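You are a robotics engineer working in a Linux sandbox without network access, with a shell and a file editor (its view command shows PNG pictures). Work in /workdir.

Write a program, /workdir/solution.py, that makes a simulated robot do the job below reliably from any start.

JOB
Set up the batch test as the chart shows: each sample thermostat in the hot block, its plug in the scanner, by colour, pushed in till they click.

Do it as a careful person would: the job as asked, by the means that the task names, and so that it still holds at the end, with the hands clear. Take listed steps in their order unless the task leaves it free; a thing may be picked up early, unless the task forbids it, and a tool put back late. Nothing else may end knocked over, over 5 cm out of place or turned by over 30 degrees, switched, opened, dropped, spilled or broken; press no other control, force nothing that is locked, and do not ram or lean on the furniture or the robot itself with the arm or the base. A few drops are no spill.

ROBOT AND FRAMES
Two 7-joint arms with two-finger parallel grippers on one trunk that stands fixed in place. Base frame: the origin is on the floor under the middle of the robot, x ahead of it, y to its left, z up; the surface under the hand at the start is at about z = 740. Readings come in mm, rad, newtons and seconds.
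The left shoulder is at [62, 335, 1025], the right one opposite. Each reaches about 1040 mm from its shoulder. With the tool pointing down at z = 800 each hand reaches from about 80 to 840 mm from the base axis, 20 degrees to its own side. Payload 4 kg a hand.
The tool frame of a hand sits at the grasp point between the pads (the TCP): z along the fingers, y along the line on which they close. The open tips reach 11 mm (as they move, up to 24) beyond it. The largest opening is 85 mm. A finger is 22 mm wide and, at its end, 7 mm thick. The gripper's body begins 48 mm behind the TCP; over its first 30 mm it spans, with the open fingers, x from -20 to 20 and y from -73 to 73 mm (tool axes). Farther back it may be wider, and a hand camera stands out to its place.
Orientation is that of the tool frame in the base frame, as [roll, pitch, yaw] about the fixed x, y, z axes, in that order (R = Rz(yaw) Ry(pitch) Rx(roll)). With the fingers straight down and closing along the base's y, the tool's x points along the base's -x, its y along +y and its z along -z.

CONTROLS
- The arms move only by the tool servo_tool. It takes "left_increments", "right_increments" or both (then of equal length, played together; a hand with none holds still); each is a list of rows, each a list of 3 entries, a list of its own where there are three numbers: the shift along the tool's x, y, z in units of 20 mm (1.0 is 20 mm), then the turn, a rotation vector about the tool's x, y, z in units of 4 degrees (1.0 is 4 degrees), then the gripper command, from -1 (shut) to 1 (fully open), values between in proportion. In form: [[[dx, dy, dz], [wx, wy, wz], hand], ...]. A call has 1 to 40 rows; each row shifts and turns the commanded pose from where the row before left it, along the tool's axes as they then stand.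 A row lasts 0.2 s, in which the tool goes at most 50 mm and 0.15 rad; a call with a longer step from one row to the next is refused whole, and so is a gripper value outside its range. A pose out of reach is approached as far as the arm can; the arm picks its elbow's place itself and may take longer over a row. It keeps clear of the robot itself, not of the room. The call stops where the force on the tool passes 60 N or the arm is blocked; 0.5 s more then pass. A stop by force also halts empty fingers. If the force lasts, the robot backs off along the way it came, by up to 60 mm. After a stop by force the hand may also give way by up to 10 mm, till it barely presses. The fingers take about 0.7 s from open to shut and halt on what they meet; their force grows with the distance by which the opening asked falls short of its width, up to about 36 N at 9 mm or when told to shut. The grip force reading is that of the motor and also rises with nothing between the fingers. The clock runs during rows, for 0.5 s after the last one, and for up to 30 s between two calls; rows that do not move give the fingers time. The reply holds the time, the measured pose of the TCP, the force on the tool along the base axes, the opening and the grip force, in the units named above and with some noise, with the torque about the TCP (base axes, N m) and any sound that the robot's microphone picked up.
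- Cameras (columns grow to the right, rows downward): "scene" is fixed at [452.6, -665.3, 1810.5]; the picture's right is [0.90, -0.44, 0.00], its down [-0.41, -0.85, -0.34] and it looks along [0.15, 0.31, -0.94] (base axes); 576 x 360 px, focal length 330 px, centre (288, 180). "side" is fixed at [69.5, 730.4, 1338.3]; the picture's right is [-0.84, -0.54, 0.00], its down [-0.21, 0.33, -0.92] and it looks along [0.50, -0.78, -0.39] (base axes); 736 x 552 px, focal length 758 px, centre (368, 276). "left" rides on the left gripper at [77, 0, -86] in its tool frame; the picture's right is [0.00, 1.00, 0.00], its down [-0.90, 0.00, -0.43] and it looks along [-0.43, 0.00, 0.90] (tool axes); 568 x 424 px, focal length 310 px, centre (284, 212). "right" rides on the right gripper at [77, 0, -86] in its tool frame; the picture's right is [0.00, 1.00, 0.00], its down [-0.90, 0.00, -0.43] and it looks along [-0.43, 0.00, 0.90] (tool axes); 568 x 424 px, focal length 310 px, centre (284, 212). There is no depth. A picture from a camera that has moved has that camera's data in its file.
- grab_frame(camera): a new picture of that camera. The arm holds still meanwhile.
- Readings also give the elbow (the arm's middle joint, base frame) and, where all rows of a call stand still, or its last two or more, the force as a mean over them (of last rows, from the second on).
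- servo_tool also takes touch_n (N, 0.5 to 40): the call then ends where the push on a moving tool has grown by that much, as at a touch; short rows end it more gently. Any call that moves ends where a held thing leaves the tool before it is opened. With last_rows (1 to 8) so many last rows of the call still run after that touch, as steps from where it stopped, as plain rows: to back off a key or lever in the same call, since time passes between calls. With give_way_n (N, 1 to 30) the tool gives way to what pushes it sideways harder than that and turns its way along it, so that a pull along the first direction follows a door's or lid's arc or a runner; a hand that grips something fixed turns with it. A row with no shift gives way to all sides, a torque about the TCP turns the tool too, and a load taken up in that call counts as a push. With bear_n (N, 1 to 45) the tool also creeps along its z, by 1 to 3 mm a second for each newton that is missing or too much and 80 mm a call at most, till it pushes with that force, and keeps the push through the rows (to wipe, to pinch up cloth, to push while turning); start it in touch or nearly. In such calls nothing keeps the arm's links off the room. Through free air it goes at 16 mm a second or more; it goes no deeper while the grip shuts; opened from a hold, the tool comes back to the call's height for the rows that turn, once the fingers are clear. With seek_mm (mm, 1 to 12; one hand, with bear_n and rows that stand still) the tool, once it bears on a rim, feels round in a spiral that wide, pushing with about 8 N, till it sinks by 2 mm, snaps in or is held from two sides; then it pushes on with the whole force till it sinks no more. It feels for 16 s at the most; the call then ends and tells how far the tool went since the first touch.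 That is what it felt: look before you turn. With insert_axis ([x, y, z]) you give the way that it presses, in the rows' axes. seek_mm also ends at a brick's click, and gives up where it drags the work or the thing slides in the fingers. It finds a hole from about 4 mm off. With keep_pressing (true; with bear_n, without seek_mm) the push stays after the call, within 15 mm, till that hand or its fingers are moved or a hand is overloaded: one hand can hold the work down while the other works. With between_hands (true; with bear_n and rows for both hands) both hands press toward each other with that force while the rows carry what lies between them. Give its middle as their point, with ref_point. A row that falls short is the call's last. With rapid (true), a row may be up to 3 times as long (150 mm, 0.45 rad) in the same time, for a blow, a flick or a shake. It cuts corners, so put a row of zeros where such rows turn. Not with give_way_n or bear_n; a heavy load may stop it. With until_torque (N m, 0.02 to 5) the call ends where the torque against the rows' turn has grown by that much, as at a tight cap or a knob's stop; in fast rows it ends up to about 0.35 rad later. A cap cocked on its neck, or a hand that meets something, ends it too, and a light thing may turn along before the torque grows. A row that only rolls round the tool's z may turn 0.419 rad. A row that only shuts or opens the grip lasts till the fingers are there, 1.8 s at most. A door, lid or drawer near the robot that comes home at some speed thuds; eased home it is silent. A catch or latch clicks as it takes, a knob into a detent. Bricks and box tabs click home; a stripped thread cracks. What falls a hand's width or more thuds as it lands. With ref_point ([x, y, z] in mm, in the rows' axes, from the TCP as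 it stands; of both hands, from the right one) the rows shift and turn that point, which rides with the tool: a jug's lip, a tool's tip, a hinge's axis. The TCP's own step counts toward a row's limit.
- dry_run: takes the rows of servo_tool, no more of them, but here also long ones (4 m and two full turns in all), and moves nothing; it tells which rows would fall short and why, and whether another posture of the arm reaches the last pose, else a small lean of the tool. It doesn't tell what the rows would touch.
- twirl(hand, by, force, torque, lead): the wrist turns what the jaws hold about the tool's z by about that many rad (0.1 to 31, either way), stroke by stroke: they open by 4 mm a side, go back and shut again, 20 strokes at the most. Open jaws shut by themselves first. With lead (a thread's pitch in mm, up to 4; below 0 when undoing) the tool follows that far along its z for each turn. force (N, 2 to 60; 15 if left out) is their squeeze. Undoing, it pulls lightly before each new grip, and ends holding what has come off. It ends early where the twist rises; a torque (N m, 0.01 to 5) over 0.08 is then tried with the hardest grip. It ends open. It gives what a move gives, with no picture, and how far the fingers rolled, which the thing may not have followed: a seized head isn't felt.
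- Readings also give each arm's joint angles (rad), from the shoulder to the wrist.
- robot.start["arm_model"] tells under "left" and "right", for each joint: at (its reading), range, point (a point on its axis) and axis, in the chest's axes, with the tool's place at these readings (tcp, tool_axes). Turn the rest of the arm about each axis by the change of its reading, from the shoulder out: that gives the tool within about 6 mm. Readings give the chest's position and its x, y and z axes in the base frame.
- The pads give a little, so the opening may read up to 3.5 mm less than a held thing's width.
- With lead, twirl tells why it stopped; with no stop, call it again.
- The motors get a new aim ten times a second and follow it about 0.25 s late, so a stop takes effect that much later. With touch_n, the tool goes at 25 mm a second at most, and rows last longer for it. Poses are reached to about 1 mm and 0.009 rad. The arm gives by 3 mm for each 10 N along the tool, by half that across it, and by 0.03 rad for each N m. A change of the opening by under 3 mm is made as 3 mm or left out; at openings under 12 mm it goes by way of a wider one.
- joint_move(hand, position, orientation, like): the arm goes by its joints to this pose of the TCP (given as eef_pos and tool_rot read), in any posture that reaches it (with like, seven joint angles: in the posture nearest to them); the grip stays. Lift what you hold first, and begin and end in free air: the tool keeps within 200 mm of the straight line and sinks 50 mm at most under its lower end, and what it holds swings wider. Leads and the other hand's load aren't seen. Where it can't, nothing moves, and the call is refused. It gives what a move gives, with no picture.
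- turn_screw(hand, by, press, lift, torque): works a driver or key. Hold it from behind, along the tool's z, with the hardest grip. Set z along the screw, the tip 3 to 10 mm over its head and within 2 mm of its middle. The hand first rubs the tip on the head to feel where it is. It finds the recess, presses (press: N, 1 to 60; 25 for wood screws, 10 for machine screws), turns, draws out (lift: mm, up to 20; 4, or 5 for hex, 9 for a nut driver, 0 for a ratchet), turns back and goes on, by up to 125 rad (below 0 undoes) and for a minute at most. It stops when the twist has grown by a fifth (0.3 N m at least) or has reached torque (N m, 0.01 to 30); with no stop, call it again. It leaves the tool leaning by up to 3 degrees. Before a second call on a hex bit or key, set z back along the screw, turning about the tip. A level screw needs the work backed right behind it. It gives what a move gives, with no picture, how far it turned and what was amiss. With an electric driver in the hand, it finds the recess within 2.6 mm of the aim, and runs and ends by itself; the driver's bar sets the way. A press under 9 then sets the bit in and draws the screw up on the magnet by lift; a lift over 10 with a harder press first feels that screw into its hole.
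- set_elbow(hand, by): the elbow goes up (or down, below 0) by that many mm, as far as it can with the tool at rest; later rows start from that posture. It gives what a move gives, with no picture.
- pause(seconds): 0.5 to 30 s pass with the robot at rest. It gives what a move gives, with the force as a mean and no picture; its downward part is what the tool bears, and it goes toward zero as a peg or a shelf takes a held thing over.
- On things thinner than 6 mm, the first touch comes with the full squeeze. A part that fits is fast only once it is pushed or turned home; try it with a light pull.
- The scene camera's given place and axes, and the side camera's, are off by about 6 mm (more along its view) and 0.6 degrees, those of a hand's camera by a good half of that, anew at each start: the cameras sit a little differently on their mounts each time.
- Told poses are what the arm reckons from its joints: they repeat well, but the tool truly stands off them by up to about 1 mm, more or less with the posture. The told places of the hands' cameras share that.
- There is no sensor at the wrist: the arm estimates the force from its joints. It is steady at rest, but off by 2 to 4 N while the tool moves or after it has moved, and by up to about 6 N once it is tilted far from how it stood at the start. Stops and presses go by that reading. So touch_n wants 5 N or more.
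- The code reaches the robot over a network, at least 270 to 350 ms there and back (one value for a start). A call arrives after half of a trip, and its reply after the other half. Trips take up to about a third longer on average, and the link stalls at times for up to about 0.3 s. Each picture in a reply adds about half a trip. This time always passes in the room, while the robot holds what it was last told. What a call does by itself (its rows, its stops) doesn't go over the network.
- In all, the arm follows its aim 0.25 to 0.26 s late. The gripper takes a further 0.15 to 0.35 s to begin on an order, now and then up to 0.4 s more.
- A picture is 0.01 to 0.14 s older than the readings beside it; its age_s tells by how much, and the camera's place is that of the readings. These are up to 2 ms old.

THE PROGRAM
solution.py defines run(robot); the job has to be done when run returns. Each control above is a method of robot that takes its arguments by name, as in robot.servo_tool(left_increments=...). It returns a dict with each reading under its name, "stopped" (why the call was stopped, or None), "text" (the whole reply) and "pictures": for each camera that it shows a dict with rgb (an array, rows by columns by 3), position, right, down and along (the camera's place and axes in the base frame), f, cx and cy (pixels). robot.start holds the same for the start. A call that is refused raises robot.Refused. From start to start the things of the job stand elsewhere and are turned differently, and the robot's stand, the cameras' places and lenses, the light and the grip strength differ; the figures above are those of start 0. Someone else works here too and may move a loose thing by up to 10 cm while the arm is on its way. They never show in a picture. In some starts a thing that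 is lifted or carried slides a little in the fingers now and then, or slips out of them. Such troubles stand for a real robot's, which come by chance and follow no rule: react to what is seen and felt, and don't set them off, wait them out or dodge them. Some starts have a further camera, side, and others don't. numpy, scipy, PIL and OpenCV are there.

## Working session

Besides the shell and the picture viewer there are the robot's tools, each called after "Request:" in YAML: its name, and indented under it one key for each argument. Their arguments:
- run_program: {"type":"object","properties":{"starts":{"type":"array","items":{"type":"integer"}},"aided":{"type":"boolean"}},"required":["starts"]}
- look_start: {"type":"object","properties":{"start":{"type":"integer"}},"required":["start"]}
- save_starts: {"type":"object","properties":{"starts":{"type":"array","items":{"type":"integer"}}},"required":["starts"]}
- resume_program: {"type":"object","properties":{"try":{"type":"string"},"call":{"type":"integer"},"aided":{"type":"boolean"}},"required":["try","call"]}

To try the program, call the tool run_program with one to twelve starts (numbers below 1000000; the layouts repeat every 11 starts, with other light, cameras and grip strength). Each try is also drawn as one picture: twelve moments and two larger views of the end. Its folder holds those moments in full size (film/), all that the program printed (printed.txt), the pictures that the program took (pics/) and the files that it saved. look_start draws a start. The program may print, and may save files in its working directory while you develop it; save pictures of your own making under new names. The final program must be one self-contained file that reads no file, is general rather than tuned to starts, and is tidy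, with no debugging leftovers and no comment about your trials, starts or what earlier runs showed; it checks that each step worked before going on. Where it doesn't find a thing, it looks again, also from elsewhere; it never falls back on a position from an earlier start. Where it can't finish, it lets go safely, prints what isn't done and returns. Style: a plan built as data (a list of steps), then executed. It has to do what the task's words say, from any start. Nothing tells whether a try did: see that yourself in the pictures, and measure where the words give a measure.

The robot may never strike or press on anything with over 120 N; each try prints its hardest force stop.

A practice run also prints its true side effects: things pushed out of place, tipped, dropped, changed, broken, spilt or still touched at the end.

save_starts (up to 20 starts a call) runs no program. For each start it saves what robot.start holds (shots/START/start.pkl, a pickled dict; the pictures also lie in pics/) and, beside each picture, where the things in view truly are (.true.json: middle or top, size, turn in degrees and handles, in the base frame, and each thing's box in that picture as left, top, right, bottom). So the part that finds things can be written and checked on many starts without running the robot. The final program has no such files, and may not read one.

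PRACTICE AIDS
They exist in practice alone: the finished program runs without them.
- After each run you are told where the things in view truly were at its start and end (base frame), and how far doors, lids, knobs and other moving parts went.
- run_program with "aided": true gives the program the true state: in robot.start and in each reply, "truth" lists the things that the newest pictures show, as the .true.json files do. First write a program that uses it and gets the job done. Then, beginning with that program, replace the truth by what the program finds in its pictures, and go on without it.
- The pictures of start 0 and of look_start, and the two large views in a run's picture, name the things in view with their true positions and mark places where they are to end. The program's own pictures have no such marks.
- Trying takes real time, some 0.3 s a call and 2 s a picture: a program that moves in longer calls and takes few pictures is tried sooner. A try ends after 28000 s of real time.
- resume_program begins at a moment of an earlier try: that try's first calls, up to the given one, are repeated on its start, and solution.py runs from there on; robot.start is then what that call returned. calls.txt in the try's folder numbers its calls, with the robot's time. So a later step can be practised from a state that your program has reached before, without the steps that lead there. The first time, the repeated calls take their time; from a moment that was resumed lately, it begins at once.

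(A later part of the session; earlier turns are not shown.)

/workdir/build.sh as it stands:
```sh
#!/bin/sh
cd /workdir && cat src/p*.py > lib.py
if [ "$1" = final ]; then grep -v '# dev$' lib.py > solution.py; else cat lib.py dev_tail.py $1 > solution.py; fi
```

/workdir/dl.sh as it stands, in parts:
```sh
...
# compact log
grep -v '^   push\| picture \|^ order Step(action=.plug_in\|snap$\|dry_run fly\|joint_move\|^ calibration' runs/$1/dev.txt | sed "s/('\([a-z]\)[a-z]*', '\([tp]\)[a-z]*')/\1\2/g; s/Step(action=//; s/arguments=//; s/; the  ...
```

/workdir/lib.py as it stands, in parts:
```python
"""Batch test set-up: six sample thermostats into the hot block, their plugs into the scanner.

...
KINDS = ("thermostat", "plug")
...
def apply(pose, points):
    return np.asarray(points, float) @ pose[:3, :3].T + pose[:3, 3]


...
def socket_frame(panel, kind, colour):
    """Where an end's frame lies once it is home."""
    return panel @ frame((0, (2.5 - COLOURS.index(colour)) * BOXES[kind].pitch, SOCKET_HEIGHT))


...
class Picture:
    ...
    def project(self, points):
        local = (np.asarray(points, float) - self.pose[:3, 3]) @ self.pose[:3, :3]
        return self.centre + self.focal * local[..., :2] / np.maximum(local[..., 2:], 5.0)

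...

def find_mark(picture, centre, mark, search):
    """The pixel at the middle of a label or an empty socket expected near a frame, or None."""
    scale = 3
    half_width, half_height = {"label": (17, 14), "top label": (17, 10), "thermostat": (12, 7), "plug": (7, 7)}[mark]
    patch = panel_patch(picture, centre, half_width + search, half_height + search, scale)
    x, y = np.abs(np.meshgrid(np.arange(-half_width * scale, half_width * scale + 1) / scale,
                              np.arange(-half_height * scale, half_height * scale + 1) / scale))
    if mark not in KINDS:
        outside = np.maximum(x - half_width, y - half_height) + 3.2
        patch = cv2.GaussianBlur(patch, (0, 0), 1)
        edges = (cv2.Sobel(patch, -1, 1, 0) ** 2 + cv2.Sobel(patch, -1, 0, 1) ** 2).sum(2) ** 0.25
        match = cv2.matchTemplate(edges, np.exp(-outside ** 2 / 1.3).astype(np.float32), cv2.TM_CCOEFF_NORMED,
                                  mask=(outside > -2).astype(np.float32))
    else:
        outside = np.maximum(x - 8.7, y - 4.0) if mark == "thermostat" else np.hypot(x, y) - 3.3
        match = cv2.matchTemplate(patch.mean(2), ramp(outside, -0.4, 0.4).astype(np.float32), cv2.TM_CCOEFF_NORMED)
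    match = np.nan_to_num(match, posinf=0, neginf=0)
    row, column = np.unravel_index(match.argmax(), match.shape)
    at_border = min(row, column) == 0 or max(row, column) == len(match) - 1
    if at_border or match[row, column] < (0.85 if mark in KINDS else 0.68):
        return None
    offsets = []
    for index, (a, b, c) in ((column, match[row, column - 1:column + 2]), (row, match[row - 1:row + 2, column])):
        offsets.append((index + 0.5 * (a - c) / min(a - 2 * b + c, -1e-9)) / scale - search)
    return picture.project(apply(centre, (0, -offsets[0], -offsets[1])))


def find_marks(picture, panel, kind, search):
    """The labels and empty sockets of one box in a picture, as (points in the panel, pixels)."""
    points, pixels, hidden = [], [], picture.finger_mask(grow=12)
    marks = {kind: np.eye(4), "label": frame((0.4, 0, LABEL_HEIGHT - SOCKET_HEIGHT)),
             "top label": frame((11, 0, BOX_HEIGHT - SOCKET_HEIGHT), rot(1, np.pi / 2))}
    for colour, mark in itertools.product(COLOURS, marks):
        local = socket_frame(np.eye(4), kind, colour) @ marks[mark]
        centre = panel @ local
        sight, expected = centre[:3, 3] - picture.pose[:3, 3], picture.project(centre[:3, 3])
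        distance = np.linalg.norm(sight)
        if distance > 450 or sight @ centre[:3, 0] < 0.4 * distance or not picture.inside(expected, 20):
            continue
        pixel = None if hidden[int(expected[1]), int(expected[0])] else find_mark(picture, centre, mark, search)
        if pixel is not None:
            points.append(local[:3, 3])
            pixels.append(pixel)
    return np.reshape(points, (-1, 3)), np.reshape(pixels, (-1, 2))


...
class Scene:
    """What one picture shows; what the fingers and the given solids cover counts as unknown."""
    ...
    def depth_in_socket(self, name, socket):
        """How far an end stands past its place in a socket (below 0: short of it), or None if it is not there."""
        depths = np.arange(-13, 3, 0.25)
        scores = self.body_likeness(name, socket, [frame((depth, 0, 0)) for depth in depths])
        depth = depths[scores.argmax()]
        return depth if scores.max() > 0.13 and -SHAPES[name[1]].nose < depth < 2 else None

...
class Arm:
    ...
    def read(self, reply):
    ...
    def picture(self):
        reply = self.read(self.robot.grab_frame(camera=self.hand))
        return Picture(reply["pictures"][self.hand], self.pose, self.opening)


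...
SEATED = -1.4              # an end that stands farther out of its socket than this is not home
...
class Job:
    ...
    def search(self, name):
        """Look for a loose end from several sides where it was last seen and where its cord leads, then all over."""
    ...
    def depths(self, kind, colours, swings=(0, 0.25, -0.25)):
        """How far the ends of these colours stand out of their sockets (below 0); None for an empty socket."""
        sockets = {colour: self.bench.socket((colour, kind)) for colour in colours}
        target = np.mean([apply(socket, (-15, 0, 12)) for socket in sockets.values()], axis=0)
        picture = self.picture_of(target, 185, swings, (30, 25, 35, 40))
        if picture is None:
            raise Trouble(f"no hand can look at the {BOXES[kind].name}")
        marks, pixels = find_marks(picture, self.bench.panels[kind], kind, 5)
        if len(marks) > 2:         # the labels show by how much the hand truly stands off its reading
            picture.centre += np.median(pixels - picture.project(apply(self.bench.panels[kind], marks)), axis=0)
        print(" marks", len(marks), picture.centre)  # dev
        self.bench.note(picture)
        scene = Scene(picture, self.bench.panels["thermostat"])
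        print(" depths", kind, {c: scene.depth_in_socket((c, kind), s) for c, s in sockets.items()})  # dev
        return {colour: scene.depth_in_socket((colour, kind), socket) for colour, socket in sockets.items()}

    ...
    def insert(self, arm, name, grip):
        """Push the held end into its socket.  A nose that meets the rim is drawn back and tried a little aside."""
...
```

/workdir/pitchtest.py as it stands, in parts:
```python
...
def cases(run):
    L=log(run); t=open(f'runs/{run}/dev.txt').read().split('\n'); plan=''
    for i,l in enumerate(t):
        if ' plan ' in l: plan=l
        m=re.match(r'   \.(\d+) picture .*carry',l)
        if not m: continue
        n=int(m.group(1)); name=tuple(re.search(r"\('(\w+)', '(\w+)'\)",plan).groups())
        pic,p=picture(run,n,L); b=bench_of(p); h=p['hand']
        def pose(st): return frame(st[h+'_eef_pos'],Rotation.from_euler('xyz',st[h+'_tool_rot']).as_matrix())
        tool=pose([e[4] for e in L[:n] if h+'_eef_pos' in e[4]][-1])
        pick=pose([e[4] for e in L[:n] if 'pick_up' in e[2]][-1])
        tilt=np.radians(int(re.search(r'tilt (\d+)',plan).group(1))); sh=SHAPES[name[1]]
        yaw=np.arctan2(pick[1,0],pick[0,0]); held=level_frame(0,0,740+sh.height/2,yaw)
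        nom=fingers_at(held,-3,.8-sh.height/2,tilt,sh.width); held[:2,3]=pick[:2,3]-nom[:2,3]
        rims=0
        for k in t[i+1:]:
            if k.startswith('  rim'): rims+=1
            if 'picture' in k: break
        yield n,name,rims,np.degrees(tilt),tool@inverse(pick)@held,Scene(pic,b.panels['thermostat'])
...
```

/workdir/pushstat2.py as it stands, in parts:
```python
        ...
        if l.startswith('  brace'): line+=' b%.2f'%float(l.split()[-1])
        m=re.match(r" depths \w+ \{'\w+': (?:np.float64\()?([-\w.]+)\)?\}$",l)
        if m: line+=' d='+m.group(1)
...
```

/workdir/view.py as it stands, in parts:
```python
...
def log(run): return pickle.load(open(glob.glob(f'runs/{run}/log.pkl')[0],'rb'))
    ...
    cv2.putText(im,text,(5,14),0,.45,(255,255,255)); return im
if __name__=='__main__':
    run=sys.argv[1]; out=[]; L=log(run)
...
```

```bash
cd /workdir && python - <<'E'
def edit(p,pairs):
    s=open(p).read()
    for a,b in pairs:
        assert s.count(a)==1,(a,s.count(a)); s=s.replace(a,b)
    open(p,'w').write(s)
edit('src/p1_vision.py',[
('def find_mark(picture, centre, mark, search):','def find_mark(picture, centre, mark, search, least):'),
('(0.85 if mark in KINDS else 0.68)','(0.85 if mark in KINDS else least)'),
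('''def find_marks(picture, panel, kind, search):
    """The labels and empty sockets of one box in a picture, as (points in the panel, pixels)."""''',
'''def find_marks(picture, panel, kind, search, least=0.68):
    """The empty sockets of one box in a picture, and the labels that match so well, as (panel points, pixels)."""'''),
('''        pixel = None if hidden[int(expected[1]), int(expected[0])] else find_mark(picture, centre, mark, search)
''','''        pixel = None if hidden[int(expected[1]), int(expected[0])] else find_mark(picture, centre, mark, search, least)
''')])
edit('src/p5_job.py',[('find_marks(picture, self.bench.panels[kind], kind, 5)','find_marks(picture, self.bench.panels[kind], kind, 5, least=0.5)')])
E
./build.sh && awk 'length>120 && !/# dev/' lib.py | wc -l; cat > /tmp/dep.py <<'E'
import sys,os,re
sys.path.insert(0,'/workdir'); os.chdir('/workdir')
from view import *
from multiprocessing import Pool
def one(run):
    L=log(run); out=[]; txt=open(f'runs/{run}/dev.txt').read()
    for m in re.finditer(r"   \.(\d+) picture[^\n]*\n(?: marks[^\n]*\n)? depths (\w+) \{([^\n]*)\}",txt):
        n,kind=int(m.group(1)),m.group(2); cols=re.findall(r"'(\w+)':",m.group(3))
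        # a click heard later for this end means that it was not home yet
        nxt=txt[m.end():].split(' order Step')[0]
        later=len(cols)==1 and bool(re.search(r'push_from_behind[^\n]*snap',nxt))
        r=[]
        for least in (0.68,0.5):
            pic,p=picture(run,n,L); P=p['job']['panels']
            marks,pix=find_marks(pic,P[kind],kind,5,least)
            if len(marks)>2: pic.centre+=np.median(pix-pic.project(apply(P[kind],marks)),axis=0)
            sc=Scene(pic,P['thermostat'])
            r.append([sc.depth_in_socket((c,kind),socket_frame(P[kind],kind,c)) for c in cols]+[len(marks)])
        out+=[(run,n,kind,c,r[0][i],r[1][i],r[0][-1],r[1][-1],later) for i,c in enumerate(cols)]
    return out
if __name__=='__main__':
    runs=sorted(os.path.basename(d) for p in ('036','041','043','044') for d in glob.glob(f'runs/{p}_*'))
    with Pool(4) as pool: R=sum(pool.map(one,runs),[])
    for kind in KINDS:
        H=[r for r in R if r[2]==kind and not r[8] and r[4] is not None and r[5] is not None]
        for i in (4,5):
            d=np.array([r[i] for r in H]); print(kind,'old' if i==4 else 'new',len(d),np.percentile(d,[0,1,5,50,95,100]).round(2).tolist(),'below SEATED',(d<=SEATED).sum(),'uncorrected',sum(r[i+2]<3 for r in H))
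    print('not yet clicked',[(r[0][-3:],r[4],r[5]) for r in R if r[8]].__repr__().replace('np.float64',''))
    print('new low',[(r[0],r[1],r[3],r[2][0],r[4],r[5],r[7]) for r in R if not r[8] and (r[5] is None or r[5]<=SEATED)].__repr__().replace('np.float64',''))
E
OMP_NUM_THREADS=1 python /tmp/dep.py
```

```text
0
thermostat old 407 [-7.25, -6.0, -2.42, -0.5, 0.25, 1.5] below SEATED 71 uncorrected 126
thermostat new 407 [-7.25, -6.0, -1.5, -0.5, 0.0, 1.5] below SEATED 22 uncorrected 7
plug old 369 [-6.25, -6.0, -3.25, -0.25, 0.5, 1.0] below SEATED 29 uncorrected 4
plug new 369 [-6.25, -6.0, -3.15, -0.25, 0.5, 1.0] below SEATED 29 uncorrected 0
not yet clicked [('t79', (-5.25), (-5.25)), ('t79', (-5.5), (-5.5)), ('t79', (-4.25), (-4.25)), ('t79', (-4.25), (-4.25)), ('t81', (-4.25), (-4.25)), ('t81', (-4.25), (-4.25)), ('t81', (-3.75), (-3.75)), ('t81', (-3.5), (-3.75)), ('t85', (-3.25), (-3.25)), ('t85', (-3.0), (-3.25)), ('t85', (-2.5), (-2.5)), ('t85', (-2.25), (-2.25)), ('t85', (-2.25), (-2.25)), ('t85', (-2.25), (-2.25)), ('t85', (-2.25), (-2.25)), ('t85', (-2.0), (-2.0)), ('t90', (-4.5), (-4.5)), ('t90', (-4.5), (-4.5)), ('t92', (-7.5), (-7.5)), ('t92', (-7.25), (-7.25)), ('t96', (-4.75), (-4.75)), ('t96', (-5.0), (-5.0)), ('101', (-4.5), (-4.75)), ('101', (-4.5), (-4.5))]
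new low [('036_start80', 529, 'red', 't', (-1.25), (-1.5), 6), ('036_start81', 138, 'blue', 't', (-6.25), (-6.0), 5), ('036_start81', 141, 'blue', 't', (-6.25), (-6.5), 4), ('036_start81', 167, 'blue', 't', (-6.0), (-6.0), 4), ('036_start81', 170, 'blue', 't', (-6.0), (-6.0), 4), ('036_start81', 195, 'blue', 't', (-5.25), (-5.0), 5), ('036_start81', 198, 'blue', 't', (-5.25), (-5.25), 4), ('036_start81', 201, 'blue', 't', (-5.25), (-5.25), 5), ('036_start81', 204, 'blue', 't', (-5.25), (-5.25), 4), ('036_start81', 230, 'blue', 't', (-5.0), (-4.75), 5), ('036_start81', 233, 'blue', 't', (-4.75), (-4.75), 4), ('036_start81', 259, 'blue', 't', (-4.25), (-4.25), 5), ('036_start81', 262, 'blue', 't', (-4.25), (-4.25), 4), ('036_start81', 324, 'blue', 't', (-2.25), (-2.25), 5), ('036_start81', 327, 'blue', 't', (-2.25), (-2.25), 4), ('036_start81', 769, 'blue', 't', (-2.0), (-2.0), 6), ('036_start81', 775, 'blue', 't', (-2.25), (-2.25), 5), ('036_start81', 778, 'blue', 't', (-1.75), (-2.25), 4), ('036_start82', 443, 'green', 'p', (-5.5), (-4.5), 6), ('036_start82', 446, 'green', 'p', (-5.5), (-5.5), 4), ('036_start82', 480, 'green', 'p', (-6.25), (-6.25), 6), ('036_start82', 483, 'green', 'p', (-6.25), (-6.25), 4), ('036_start82', 517, 'green', 'p', (-5.75), (-5.75), 6), ('036_start82', 520, 'green', 'p', (-5.75), (-5.75), 5), ('036_start82', 523, 'green', 'p', (-5.75), (-5.75), 6), ('036_start82', 526, 'green', 'p', (-6.0), (-6.0), 5), ('036_start82', 542, 'green', 'p', (-5.75), (-5.75), 5), ('036_start82', 545, 'green', 'p', (-6.0), (-6.0), 5), ('036_start82', 561, 'green', 'p', (-6.0), (-6.0), 5), ('036_start82', 564, 'green', 'p', (-5.75), (-5.75), 5), ('036_start82', 567, 'green', 'p', (-5.5), (-5.5), 5), ('036_start82', 570, 'green', 'p', (-6.0), (-6.0), 5), ('036_start82',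 586, 'green', 'p', (-6.0), (-6.0), 5), ('036_start82', 589, 'green', 'p', (-6.0), (-6.0), 4), ('036_start82', 605, 'green', 'p', (-5.75), (-5.75), 5), ('036_start82', 608, 'green', 'p', (-6.0), (-6.0), 4), ('036_start82', 646, 'green', 'p', None, None, 5), ('036_start82', 649, 'green', 'p', None, None, 5), ('036_start82', 652, 'green', 'p', None, None, 5), ('036_start85', 227, 'white', 'p', (-3.25), (-3.25), 4), ('036_start85', 230, 'white', 'p', (-3.25), (-3.0), 3), ('036_start85', 264, 'white', 'p', (-2.75), (-2.75), 4), ('036_start85', 267, 'white', 'p', (-2.5), (-2.5), 3), ('036_start85', 301, 'white', 'p', (-2.25), (-2.25), 4), ('036_start85', 304, 'white', 'p', (-2.25), (-2.25), 3), ('036_start85', 640, 'white', 'p', (-2.25), (-2.25), 6), ('041_start88', 441, 'green', 'p', (-1.5), (-1.5), 6), ('041_start92', 150, 'blue', 't', (-7.0), (-7.0), 4), ('041_start92', 153, 'blue', 't', (-7.25), (-7.25), 4), ('041_start94', 393, 'green', 'p', (-1.5), (-1.5), 5), ('041_start94', 433, 'blue', 'p', (-1.5), (-1.5), 5), ('041_start98', 159, 'blue', 't', (0.75), (-1.5), 4), ('043_start101', 418, 'orange', 't', (-1.5), (-1.5), 6), ('043_start109', 513, 'white', 't', None, None, 6), ('044_start109', 132, 'orange', 'p', (-1.5), (-1.5), 5)]
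```

```bash
cd /workdir && rm -rf src_v10 && cp -r src src_v10 && ./build.sh final && python -c "import solution; print('ok')" && cp solution.py solution_final_v10.py && md5sum solution.py && grep -c "# dev" solution.py; awk 'length>120' solution.py | wc -l; diff solution_final_v9.py solution.py
```

```text
ok
76d1520d57af36f2aade4e777e35a79b  solution.py
0
0
328c328
< def find_mark(picture, centre, mark, search):
---
> def find_mark(picture, centre, mark, search, least):
347c347
<     if at_border or match[row, column] < (0.85 if mark in KINDS else 0.68):
---
>     if at_border or match[row, column] < (0.85 if mark in KINDS else least):
355,356c355,356
< def find_marks(picture, panel, kind, search):
<     """The labels and empty sockets of one box in a picture, as (points in the panel, pixels)."""
---
> def find_marks(picture, panel, kind, search, least=0.68):
>     """The empty sockets of one box in a picture, and the labels that match so well, as (panel points, pixels)."""
367c367
<         pixel = None if hidden[int(expected[1]), int(expected[0])] else find_mark(picture, centre, mark, search)
---
>         pixel = None if hidden[int(expected[1]), int(expected[0])] else find_mark(picture, centre, mark, search, least)
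1412a1413
> ENTRY = {"thermostat": 3.0, "plug": 1.5}       # it has entered once it is this far in; a plug's pin binds early
1613c1614
<         marks, pixels = find_marks(picture, self.bench.panels[kind], kind, 5)
---
>         marks, pixels = find_marks(picture, self.bench.panels[kind], kind, 5, least=0.5)
1801c1802
<         arm.clicked = False
---
>         arm.clicked, rim = False, ENTRY[name[1]] - nose
1810,1811c1811,1812
<             depth, bore = self.press(arm, socket, home, 2.5 - nose)
<             if arm.clicked or (depth > 2.5 - nose and bore):
---
>             depth, bore = self.press(arm, socket, home, rim)
>             if arm.clicked or (depth > rim and bore):
1813c1814
<             if depth > 2.5 - nose:
---
>             if depth > rim:
```

Request:
run_program:
  starts: [110,111,112,113,114,115,116,117,118,119,120]

```text
start 110: the program ran to its end; ended at 916 s after 491 calls; force stops 0; side effects: none; picture: runs/045_start110/film.png
truly, at the start (base frame, mm): red test lead middle [530.0, 28.0, 741.0]; red sample thermostat middle [646.0, 3.0, 745.0], turned -113.0 degrees; red test plug middle [627.0, -37.0, 745.0], turned -113.0 degrees; orange test lead middle [685.0, -290.0, 742.0]; orange sample thermostat middle [691.0, -64.0, 745.0], turned -2.0 degrees; orange test plug middle [679.0, -515.0, 745.0], turned 178.0 degrees; yellow test lead middle [705.0, -2.0, 742.0]; yellow sample thermostat middle [819.0, 13.0, 745.0], turned -93.0 degrees; yellow test plug middle [815.0, -31.0, 745.0], turned -93.0 degrees; green test lead middle [596.0, -808.0, 742.0]; green sample thermostat middle [674.0, -718.0, 745.0], turned -51.0 degrees; green test plug middle [699.0, -754.0, 745.0], turned -52.0 degrees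; blue test lead middle [584.0, -337.0, 742.0]; blue sample thermostat middle [569.0, -112.0, 745.0], turned 4.0 degrees; blue test plug middle [599.0, -562.0, 745.0], turned -176.0 degrees; white test lead middle [564.0, -648.0, 742.0]
truly, at the end (base frame, mm): red test lead middle [659.0, -240.0, 764.0]; red sample thermostat middle [720.0, -90.0, 785.0], turned -90.0 degrees; red test plug middle [718.0, -380.0, 785.0], turned -90.0 degrees; orange test lead middle [659.0, -284.0, 753.0]; orange sample thermostat middle [720.0, -132.0, 785.0], turned -90.0 degrees; orange test plug middle [717.0, -418.0, 785.0], turned -90.0 degrees; yellow test lead middle [663.0, -324.0, 769.0]; yellow sample thermostat middle [720.0, -174.0, 785.0], turned -89.0 degrees; yellow test plug middle [718.0, -456.0, 785.0], turned -90.0 degrees; green test lead middle [640.0, -358.0, 760.0]; green sample thermostat middle [720.0, -216.0, 785.0], turned -90.0 degrees; green test plug middle [717.0, -494.0, 785.0], turned -90.0 degrees; blue test lead middle [633.0, -378.0, 754.0]; blue sample thermostat middle [720.0, -258.0, 785.0], turned -90.0 degrees; blue test plug middle [718.0, -532.0, 785.0], turned -90.0 degrees; white test lead middle [644.0, -437.0, 756.0]
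All twelve ends are plugged in.

start 111: the program ran to its end; ended at 1082 s after 559 calls; force stops 0; side effects: none; picture: runs/045_start111/film.png
truly, at the start (base frame, mm): red test lead middle [515.0, 223.0, 740.0]; red sample thermostat middle [633.0, 240.0, 745.0], turned -92.0 degrees; red test plug middle [629.0, 197.0, 745.0], turned -92.0 degrees; orange test lead middle [688.0, -82.0, 742.0]; orange sample thermostat middle [681.0, 144.0, 745.0], turned 2.0 degrees; orange test plug middle [694.0, -307.0, 745.0], turned -178.0 degrees; yellow test lead middle [559.0, 350.0, 742.0]; yellow sample thermostat middle [673.0, 361.0, 745.0], turned -95.0 degrees; yellow test plug middle [667.0, 317.0, 745.0], turned -95.0 degrees; green test lead middle [646.0, -565.0, 742.0]; green sample thermostat middle [723.0, -475.0, 745.0], turned -51.0 degrees; green test plug middle [749.0, -510.0, 745.0], turned -51.0 degrees; blue test lead middle [591.0, -74.0, 742.0]; blue sample thermostat middle [625.0, 150.0, 745.0], turned -9.0 degrees; blue test plug middle [556.0, -297.0, 745.0], turned 171.0 degrees; white test lead middle [665.0, -428.0, 742.0]
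truly, at the end (base frame, mm): red test lead middle [645.0, 15.0, 757.0]; red sample thermostat middle [720.0, 160.0, 785.0], turned -90.0 degrees; red test plug middle [718.0, -130.0, 785.0], turned -90.0 degrees; orange test lead middle [670.0, -34.0, 754.0]; orange sample thermostat middle [720.0, 118.0, 785.0], turned -90.0 degrees; orange test plug middle [718.0, -168.0, 785.0], turned -90.0 degrees; yellow test lead middle [661.0, -67.0, 764.0]; yellow sample thermostat middle [720.0, 76.0, 785.0], turned -91.0 degrees; yellow test plug middle [717.0, -206.0, 785.0], turned -90.0 degrees; green test lead middle [664.0, -102.0, 762.0]; green sample thermostat middle [720.0, 34.0, 785.0], turned -90.0 degrees; green test plug middle [718.0, -244.0, 785.0], turned -90.0 degrees; blue test lead middle [639.0, -125.0, 752.0]; blue sample thermostat middle [720.0, -8.0, 785.0], turned -90.0 degrees; blue test plug middle [717.0, -282.0, 784.0], turned -91.0 degrees; white test lead middle [663.0, -184.0, 760.0]
All twelve ends are plugged in.

start 112: the program ran to its end; ended at 831 s after 435 calls; force stops 0; side effects: none; picture: runs/045_start112/film.png
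truly, at the start (base frame, mm): red test lead middle [589.0, -193.0, 742.0]; red sample thermostat middle [686.0, -262.0, 745.0], turned -136.0 degrees; red test plug middle [652.0, -291.0, 745.0], turned -136.0 degrees; orange test lead middle [402.0, -517.0, 742.0]; orange sample thermostat middle [582.0, -381.0, 745.0], turned -53.0 degrees; orange test plug middle [221.0, -653.0, 745.0], turned 127.0 degrees; yellow test lead middle [700.0, -199.0, 742.0]; yellow sample thermostat middle [762.0, -285.0, 745.0], turned -139.0 degrees; yellow test plug middle [727.0, -312.0, 745.0], turned -139.0 degrees; green test lead middle [47.0, -772.0, 742.0]; green sample thermostat middle [166.0, -774.0, 745.0], turned -101.0 degrees; green test plug middle [155.0, -816.0, 745.0], turned -102.0 degrees; blue test lead middle [387.0, -401.0, 742.0]; blue sample thermostat middle [520.0, -218.0, 745.0], turned -36.0 degrees; blue test plug middle [254.0, -583.0, 745.0], turned 144.0 degrees; white test lead middle [247.0, -796.0, 742.0]
truly, at the end (base frame, mm): red test lead middle [519.0, -429.0, 766.0]; red sample thermostat middle [658.0, -361.0, 785.0], turned -135.0 degrees; red test plug middle [451.0, -564.0, 785.0], turned -135.0 degrees; orange test lead middle [489.0, -471.0, 754.0]; orange sample thermostat middle [628.0, -390.0, 785.0], turned -135.0 degrees; orange test plug middle [424.0, -591.0, 785.0], turned -135.0 degrees; yellow test lead middle [467.0, -491.0, 766.0]; yellow sample thermostat middle [598.0, -420.0, 785.0], turned -136.0 degrees; yellow test plug middle [397.0, -618.0, 785.0], turned -135.0 degrees; green test lead middle [436.0, -509.0, 768.0]; green sample thermostat middle [569.0, -450.0, 785.0], turned -135.0 degrees; green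 test plug middle [370.0, -645.0, 785.0], turned -135.0 degrees; blue test lead middle [396.0, -502.0, 752.0]; blue sample thermostat middle [539.0, -479.0, 785.0], turned -135.0 degrees; blue test plug middle [343.0, -671.0, 784.0], turned -135.0 degrees; white test lead middle [380.0, -572.0, 763.0]
All twelve ends are plugged in.

start 113: the program ran to its end; ended at 1008 s after 487 calls; force stops 0; side effects: none; picture: runs/045_start113/film.png
truly, at the start (base frame, mm): red test lead middle [802.0, -247.0, 742.0]; red sample thermostat middle [892.0, -329.0, 745.0], turned -153.0 degrees; red test plug middle [852.0, -347.0, 745.0], turned -153.0 degrees; orange test lead middle [491.0, -441.0, 742.0]; orange sample thermostat middle [648.0, -279.0, 745.0], turned -44.0 degrees; orange test plug middle [333.0, -603.0, 745.0], turned 136.0 degrees; yellow test lead middle [765.0, -139.0, 742.0]; yellow sample thermostat middle [843.0, -223.0, 745.0], turned -148.0 degrees; yellow test plug middle [805.0, -245.0, 745.0], turned -148.0 degrees; green test lead middle [208.0, -795.0, 742.0]; blue test lead middle [435.0, -386.0, 742.0]; blue sample thermostat middle [610.0, -242.0, 745.0], turned -50.0 degrees; blue test plug middle [261.0, -529.0, 745.0], turned 129.0 degrees; white test lead middle [287.0, -652.0, 742.0]; white sample thermostat middle [388.0, -708.0, 745.0], turned -130.0 degrees; white test plug middle [358.0, -740.0, 745.0], turned -130.0 degrees
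truly, at the end (base frame, mm): red test lead middle [581.0, -339.0, 756.0]; red sample thermostat middle [728.0, -290.0, 785.0], turned -135.0 degrees; red test plug middle [522.0, -493.0, 785.0], turned -135.0 degrees; orange test lead middle [556.0, -399.0, 754.0]; orange sample thermostat middle [699.0, -319.0, 785.0], turned -135.0 degrees; orange test plug middle [494.0, -520.0, 785.0], turned -133.0 degrees; yellow test lead middle [526.0, -411.0, 762.0]; yellow sample thermostat middle [669.0, -349.0, 785.0], turned -135.0 degrees; yellow test plug middle [467.0, -547.0, 785.0], turned -133.0 degrees; green test lead middle [496.0, -432.0, 763.0]; green sample thermostat middle [639.0, -379.0, 785.0], turned -135.0 degrees; green test plug middle [441.0, -574.0, 785.0], turned -135.0 degrees; blue test lead middle [457.0, -435.0, 752.0]; blue sample thermostat middle [610.0, -409.0, 785.0], turned -135.0 degrees; blue test plug middle [414.0, -601.0, 785.0], turned -135.0 degrees; white test lead middle [451.0, -496.0, 763.0]
free red plug: the left arm cannot get there: it found no way there; nothing moved
All twelve ends are plugged in.

start 114: the program ran to its end; ended at 1158 s after 581 calls; force stops 0; side effects: none; picture: runs/045_start114/film.png
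truly, at the start (base frame, mm): red test lead middle [732.0, 305.0, 742.0]; red sample thermostat middle [830.0, 346.0, 745.0], turned -58.0 degrees; red test plug middle [852.0, 308.0, 745.0], turned -58.0 degrees; orange test lead middle [645.0, 6.0, 742.0]; orange sample thermostat middle [634.0, 228.0, 745.0], turned 0.0 degrees; orange test plug middle [660.0, -217.0, 745.0], turned -177.0 degrees; yellow test lead middle [624.0, 479.0, 742.0]; yellow sample thermostat middle [739.0, 477.0, 745.0], turned -102.0 degrees; yellow test plug middle [728.0, 435.0, 745.0], turned -102.0 degrees; green test lead middle [595.0, -422.0, 742.0]; green sample thermostat middle [706.0, -382.0, 745.0], turned -81.0 degrees; green test plug middle [711.0, -425.0, 745.0], turned -81.0 degrees; blue test lead middle [639.0, 7.0, 742.0]; blue sample thermostat middle [684.0, 229.0, 745.0], turned -12.0 degrees; blue test plug middle [591.0, -213.0, 745.0], turned 168.0 degrees; white test lead middle [663.0, -303.0, 742.0]
truly, at the end (base frame, mm): red test lead middle [669.0, 116.0, 765.0]; red sample thermostat middle [720.0, 259.0, 785.0], turned -90.0 degrees; red test plug middle [718.0, -30.0, 785.0], turned -90.0 degrees; orange test lead middle [663.0, 49.0, 756.0]; orange sample thermostat middle [720.0, 217.0, 785.0], turned -90.0 degrees; orange test plug middle [718.0, -68.0, 785.0], turned -90.0 degrees; yellow test lead middle [660.0, 33.0, 766.0]; yellow sample thermostat middle [720.0, 176.0, 785.0], turned -90.0 degrees; yellow test plug middle [717.0, -106.0, 784.0], turned -90.0 degrees; green test lead middle [661.0, -3.0, 763.0]; green sample thermostat middle [720.0, 134.0, 785.0], turned -90.0 degrees; green test plug middle [718.0, -144.0, 785.0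], turned -90.0 degrees; blue test lead middle [644.0, -18.0, 754.0]; blue sample thermostat middle [720.0, 92.0, 785.0], turned -90.0 degrees; blue test plug middle [718.0, -182.0, 785.0], turned -90.0 degrees; white test lead middle [662.0, -83.0, 762.0]
plug_in blue thermostat: it turned away in the fingers
All twelve ends are plugged in.

start 115: the program ran to its end; ended at 907 s after 466 calls; force stops 0; side effects: none; picture: runs/045_start115/film.png
truly, at the start (base frame, mm): red test lead middle [539.0, -195.0, 740.0]; red sample thermostat middle [643.0, -251.0, 746.0], turned -129.0 degrees; red test plug middle [615.0, -284.0, 745.0], turned -129.0 degrees; orange test lead middle [403.0, -466.0, 742.0]; orange sample thermostat middle [560.0, -304.0, 745.0], turned -44.0 degrees; orange test plug middle [246.0, -629.0, 745.0], turned 136.0 degrees; yellow test lead middle [723.0, -300.0, 742.0]; yellow sample thermostat middle [828.0, -347.0, 745.0], turned -125.0 degrees; yellow test plug middle [801.0, -382.0, 745.0], turned -125.0 degrees; green test lead middle [229.0, -821.0, 742.0]; green sample thermostat middle [318.0, -899.0, 745.0], turned -142.0 degrees; green test plug middle [282.0, -924.0, 745.0], turned -142.0 degrees; blue test lead middle [360.0, -446.0, 742.0]; blue sample thermostat middle [507.0, -273.0, 745.0], turned -40.0 degrees; blue test plug middle [214.0, -618.0, 745.0], turned 140.0 degrees; white test lead middle [185.0, -646.0, 742.0]
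truly, at the end (base frame, mm): red test lead middle [498.0, -409.0, 758.0]; red sample thermostat middle [657.0, -361.0, 785.0], turned -135.0 degrees; red test plug middle [451.0, -564.0, 785.0], turned -135.0 degrees; orange test lead middle [463.0, -458.0, 754.0]; orange sample thermostat middle [628.0, -390.0, 785.0], turned -135.0 degrees; orange test plug middle [424.0, -591.0, 785.0], turned -135.0 degrees; yellow test lead middle [460.0, -479.0, 771.0]; yellow sample thermostat middle [598.0, -420.0, 785.0], turned -134.0 degrees; yellow test plug middle [397.0, -618.0, 784.0], turned -135.0 degrees; green test lead middle [425.0, -509.0, 771.0]; green sample thermostat middle [569.0, -449.0, 785.0], turned -135.0 degrees; green test plug middle [370.0, -644.0, 785.0], turned -135.0 degrees; blue test lead middle [385.0, -505.0, 753.0]; blue sample thermostat middle [539.0, -479.0, 785.0], turned -135.0 degrees; blue test plug middle [343.0, -672.0, 785.0], turned -135.0 degrees; white test lead middle [354.0, -552.0, 759.0]
All twelve ends are plugged in.

start 116: the program ran to its end; ended at 862 s after 430 calls; force stops 0; side effects: none; picture: runs/045_start116/film.png
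truly, at the start (base frame, mm): red test lead middle [714.0, 287.0, 742.0]; red sample thermostat middle [808.0, 359.0, 745.0], turned -64.0 degrees; red test plug middle [826.0, 319.0, 745.0], turned -64.0 degrees; orange test lead middle [627.0, -80.0, 742.0]; orange sample thermostat middle [618.0, 146.0, 745.0], turned 2.0 degrees; orange test plug middle [637.0, -305.0, 745.0], turned -178.0 degrees; yellow test lead middle [642.0, 267.0, 742.0]; yellow sample thermostat middle [724.0, 348.0, 745.0], turned -57.0 degrees; yellow test plug middle [747.0, 310.0, 745.0], turned -57.0 degrees; green test lead middle [672.0, -429.0, 742.0]; green sample thermostat middle [787.0, -408.0, 745.0], turned -125.0 degrees; green test plug middle [760.0, -442.0, 745.0], turned -125.0 degrees; blue test lead middle [556.0, -74.0, 742.0]; blue sample thermostat middle [569.0, 152.0, 745.0], turned -3.0 degrees; blue test plug middle [544.0, -299.0, 745.0], turned 177.0 degrees; white test lead middle [624.0, -359.0, 742.0]
truly, at the end (base frame, mm): red test lead middle [671.0, 66.0, 766.0]; red sample thermostat middle [720.0, 210.0, 785.0], turned -90.0 degrees; red test plug middle [718.0, -80.0, 785.0], turned -90.0 degrees; orange test lead middle [673.0, 12.0, 754.0]; orange sample thermostat middle [720.0, 168.0, 785.0], turned -90.0 degrees; orange test plug middle [718.0, -118.0, 785.0], turned -90.0 degrees; yellow test lead middle [672.0, -18.0, 760.0]; yellow sample thermostat middle [720.0, 126.0, 785.0], turned -90.0 degrees; yellow test plug middle [717.0, -156.0, 785.0], turned -90.0 degrees; green test lead middle [659.0, -56.0, 763.0]; green sample thermostat middle [720.0, 84.0, 785.0], turned -90.0 degrees; green test plug middle [718.0, -194.0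, 785.0], turned -90.0 degrees; blue test lead middle [628.0, -86.0, 753.0]; blue sample thermostat middle [720.0, 42.0, 785.0], turned -90.0 degrees; blue test plug middle [718.0, -232.0, 785.0], turned -90.0 degrees; white test lead middle [663.0, -132.0, 762.0]
All twelve ends are plugged in.

start 117: the program ran to its end; ended at 853 s after 463 calls; force stops 0; side effects: none; picture: runs/045_start117/film.png
truly, at the start (base frame, mm): red test lead middle [583.0, 283.0, 749.0]; red sample thermostat middle [672.0, 304.0, 745.0], turned -76.0 degrees; red test plug middle [681.0, 260.0, 745.0], turned -76.0 degrees; orange test lead middle [609.0, -53.0, 742.0]; orange sample thermostat middle [610.0, 173.0, 745.0], turned 0.0 degrees; orange test plug middle [607.0, -278.0, 745.0], turned 180.0 degrees; yellow test lead middle [500.0, 254.0, 737.0]; yellow sample thermostat middle [608.0, 292.0, 745.0], turned -81.0 degrees; yellow test plug middle [612.0, 248.0, 745.0], turned -81.0 degrees; green test lead middle [769.0, -346.0, 742.0]; green sample thermostat middle [883.0, -378.0, 745.0], turned -116.0 degrees; green test plug middle [862.0, -416.0, 745.0], turned -116.0 degrees; blue test lead middle [540.0, -69.0, 742.0]; blue sample thermostat middle [555.0, 156.0, 745.0], turned -4.0 degrees; blue test plug middle [524.0, -295.0, 745.0], turned 176.0 degrees; white test lead middle [663.0, -458.0, 742.0]
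truly, at the end (base frame, mm): red test lead middle [657.0, 65.0, 758.0]; red sample thermostat middle [720.0, 210.0, 785.0], turned -90.0 degrees; red test plug middle [718.0, -80.0, 785.0], turned -90.0 degrees; orange test lead middle [670.0, 22.0, 754.0]; orange sample thermostat middle [720.0, 168.0, 785.0], turned -90.0 degrees; orange test plug middle [718.0, -118.0, 785.0], turned -90.0 degrees; yellow test lead middle [665.0, -18.0, 764.0]; yellow sample thermostat middle [720.0, 126.0, 785.0], turned -90.0 degrees; yellow test plug middle [718.0, -156.0, 785.0], turned -90.0 degrees; green test lead middle [663.0, -55.0, 760.0]; green sample thermostat middle [720.0, 84.0, 785.0], turned -90.0 degrees; green test plug middle [718.0, -194.0, 785.0], turned -90.0 degrees; blue test lead middle [629.0, -88.0, 752.0]; blue sample thermostat middle [720.0, 42.0, 785.0], turned -91.0 degrees; blue test plug middle [718.0, -232.0, 785.0], turned -90.0 degrees; white test lead middle [659.0, -133.0, 765.0]
All twelve ends are plugged in.

start 118: the program ran to its end; ended at 1000 s after 504 calls; force stops 0; side effects: none; picture: runs/045_start118/film.png
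truly, at the start (base frame, mm): red test lead middle [741.0, -212.0, 742.0]; red sample thermostat middle [842.0, -258.0, 745.0], turned -110.0 degrees; red test plug middle [825.0, -298.0, 745.0], turned -110.0 degrees; orange test lead middle [484.0, -419.0, 742.0]; orange sample thermostat middle [652.0, -271.0, 745.0], turned -46.0 degrees; orange test plug middle [330.0, -584.0, 745.0], turned 132.0 degrees; yellow test lead middle [946.0, -138.0, 742.0]; yellow sample thermostat middle [982.0, -247.0, 745.0], turned -172.0 degrees; yellow test plug middle [939.0, -251.0, 745.0], turned -172.0 degrees; green test lead middle [160.0, -622.0, 742.0]; green sample thermostat middle [258.0, -689.0, 745.0], turned -135.0 degrees; green test plug middle [226.0, -718.0, 745.0], turned -135.0 degrees; blue test lead middle [533.0, -371.0, 742.0]; blue sample thermostat middle [659.0, -185.0, 745.0], turned -35.0 degrees; blue test plug middle [408.0, -557.0, 745.0], turned 146.0 degrees; white test lead middle [275.0, -582.0, 742.0]
truly, at the end (base frame, mm): red test lead middle [572.0, -343.0, 757.0]; red sample thermostat middle [728.0, -290.0, 785.0], turned -135.0 degrees; red test plug middle [521.0, -493.0, 785.0], turned -135.0 degrees; orange test lead middle [538.0, -392.0, 756.0]; orange sample thermostat middle [699.0, -319.0, 785.0], turned -135.0 degrees; orange test plug middle [495.0, -520.0, 785.0], turned -135.0 degrees; yellow test lead middle [524.0, -410.0, 770.0]; yellow sample thermostat middle [669.0, -349.0, 785.0], turned -135.0 degrees; yellow test plug middle [468.0, -547.0, 785.0], turned -135.0 degrees; green test lead middle [506.0, -437.0, 773.0]; green sample thermostat middle [639.0, -379.0, 785.0], turned -135.0 degrees; green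 test plug middle [441.0, -574.0, 785.0], turned -135.0 degrees; blue test lead middle [469.0, -431.0, 753.0]; blue sample thermostat middle [609.0, -408.0, 785.0], turned -135.0 degrees; blue test plug middle [414.0, -601.0, 784.0], turned -135.0 degrees; white test lead middle [446.0, -491.0, 768.0]
All twelve ends are plugged in.

start 119: the program ran to its end; ended at 777 s after 420 calls; force stops 0; side effects: none; picture: runs/045_start119/film.png
truly, at the start (base frame, mm): red test lead middle [665.0, 351.0, 742.0]; red sample thermostat middle [783.0, 366.0, 745.0], turned -93.0 degrees; red test plug middle [778.0, 322.0, 745.0], turned -93.0 degrees; orange test lead middle [653.0, 62.0, 742.0]; orange sample thermostat middle [654.0, 288.0, 745.0], turned 0.0 degrees; orange test plug middle [651.0, -164.0, 745.0], turned 180.0 degrees; yellow test lead middle [578.0, 397.0, 742.0]; yellow sample thermostat middle [659.0, 479.0, 745.0], turned -56.0 degrees; yellow test plug middle [682.0, 441.0, 745.0], turned -56.0 degrees; green test lead middle [536.0, -381.0, 742.0]; green sample thermostat middle [655.0, -382.0, 745.0], turned -100.0 degrees; green test plug middle [643.0, -425.0, 745.0], turned -99.0 degrees; blue test lead middle [578.0, 14.0, 742.0]; blue sample thermostat middle [573.0, 240.0, 745.0], turned 1.0 degrees; blue test plug middle [582.0, -211.0, 745.0], turned -179.0 degrees; white test lead middle [526.0, -338.0, 742.0]
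truly, at the end (base frame, mm): red test lead middle [665.0, 113.0, 769.0]; red sample thermostat middle [720.0, 260.0, 785.0], turned -90.0 degrees; red test plug middle [717.0, -31.0, 785.0], turned -89.0 degrees; orange test lead middle [634.0, 68.0, 752.0]; orange sample thermostat middle [720.0, 218.0, 785.0], turned -90.0 degrees; orange test plug middle [718.0, -68.0, 785.0], turned -90.0 degrees; yellow test lead middle [659.0, 32.0, 765.0]; yellow sample thermostat middle [720.0, 176.0, 785.0], turned -90.0 degrees; yellow test plug middle [717.0, -106.0, 784.0], turned -90.0 degrees; green test lead middle [662.0, -3.0, 763.0]; green sample thermostat middle [720.0, 134.0, 785.0], turned -90.0 degrees; green test plug middle [718.0, -144.0, 785.0], turned -90.0 degrees; blue test lead middle [635.0, -27.0, 754.0]; blue sample thermostat middle [720.0, 92.0, 785.0], turned -90.0 degrees; blue test plug middle [718.0, -182.0, 785.0], turned -90.0 degrees; white test lead middle [643.0, -91.0, 758.0]
All twelve ends are plugged in.

start 120: the program ran to its end; ended at 1029 s after 534 calls; force stops 0; side effects: none; picture: runs/045_start120/film.png
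truly, at the start (base frame, mm): red test lead middle [757.0, 309.0, 742.0]; red sample thermostat middle [875.0, 324.0, 745.0], turned -93.0 degrees; red test plug middle [870.0, 280.0, 745.0], turned -94.0 degrees; orange test lead middle [618.0, -9.0, 742.0]; orange sample thermostat middle [611.0, 217.0, 745.0], turned 2.0 degrees; orange test plug middle [626.0, -235.0, 745.0], turned -178.0 degrees; yellow test lead middle [605.0, 427.0, 742.0]; yellow sample thermostat middle [720.0, 425.0, 745.0], turned -102.0 degrees; yellow test plug middle [709.0, 383.0, 745.0], turned -102.0 degrees; green test lead middle [570.0, -379.0, 742.0]; green sample thermostat middle [679.0, -425.0, 745.0], turned -124.0 degrees; green test plug middle [653.0, -461.0, 745.0], turned -124.0 degrees; blue test lead middle [593.0, -85.0, 742.0]; blue sample thermostat middle [577.0, 141.0, 745.0], turned 4.0 degrees; blue test plug middle [609.0, -310.0, 745.0], turned -176.0 degrees; white test lead middle [666.0, -309.0, 742.0]
truly, at the end (base frame, mm): red test lead middle [670.0, 67.0, 767.0]; red sample thermostat middle [720.0, 210.0, 785.0], turned -90.0 degrees; red test plug middle [717.0, -80.0, 785.0], turned -89.0 degrees; orange test lead middle [642.0, 13.0, 753.0]; orange sample thermostat middle [720.0, 168.0, 785.0], turned -91.0 degrees; orange test plug middle [718.0, -118.0, 785.0], turned -90.0 degrees; yellow test lead middle [662.0, -17.0, 765.0]; yellow sample thermostat middle [720.0, 126.0, 785.0], turned -91.0 degrees; yellow test plug middle [717.0, -156.0, 786.0], turned -90.0 degrees; green test lead middle [666.0, -54.0, 762.0]; green sample thermostat middle [720.0, 84.0, 785.0], turned -90.0 degrees; green test plug middle [718.0, -194.0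, 785.0], turned -90.0 degrees; blue test lead middle [629.0, -86.0, 753.0]; blue sample thermostat middle [720.0, 42.0, 785.0], turned -90.0 degrees; blue test plug middle [718.0, -232.0, 785.0], turned -90.0 degrees; white test lead middle [671.0, -137.0, 766.0]
All twelve ends are plugged in.
```

```bash
cd /workdir && md5sum solution.py runs/045_start120/solution.py && python - <<'E'
import glob,os,cv2,numpy as np
rows=[]
for s in range(110,121):
    fs=sorted(glob.glob(f'runs/045_start{s}/pics/*.png'),key=lambda f:int(os.path.basename(f).split('_')[0]))
    ims=[]
    for f in fs[-2:]:
        im=cv2.resize(cv2.imread(f),(568,424))[85:255].copy()
        cv2.putText(im,f'{s}',(4,162),0,0.55,(0,255,255),2); ims.append(im)
    rows.append(np.hstack(ims))
    L=[l.split() for l in open(f'runs/045_start{s}/calls.txt')]
    runs=[];i=0
    while i<len(L):
        j=i
        while j<len(L) and L[j][3]==L[i][3]: j+=1
        if L[i][3]=='servo_tool' and j-i>=18: runs.append((L[i][0],j-i))
        i=j
    print(s,'long pushes',runs,'set_elbow',sum(l[3]=='set_elbow' for l in L))
cv2.imwrite('/tmp/final_0.png',np.vstack(rows[:6])); cv2.imwrite('/tmp/final_1.png',np.vstack(rows[6:]))
E
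```

```text
76d1520d57af36f2aade4e777e35a79b  solution.py
76d1520d57af36f2aade4e777e35a79b  runs/045_start120/solution.py
110 long pushes [('246', 24)] set_elbow 2
111 long pushes [('217', 28), ('512', 34)] set_elbow 0
112 long pushes [] set_elbow 0
113 long pushes [('458', 18)] set_elbow 0
114 long pushes [('124', 30)] set_elbow 0
115 long pushes [('218', 27)] set_elbow 0
116 long pushes [('253', 21)] set_elbow 0
117 long pushes [('270', 19)] set_elbow 0
118 long pushes [] set_elbow 0
119 long pushes [] set_elbow 0
120 long pushes [('306', 18), ('459', 22), ('500', 24)] set_elbow 0
```

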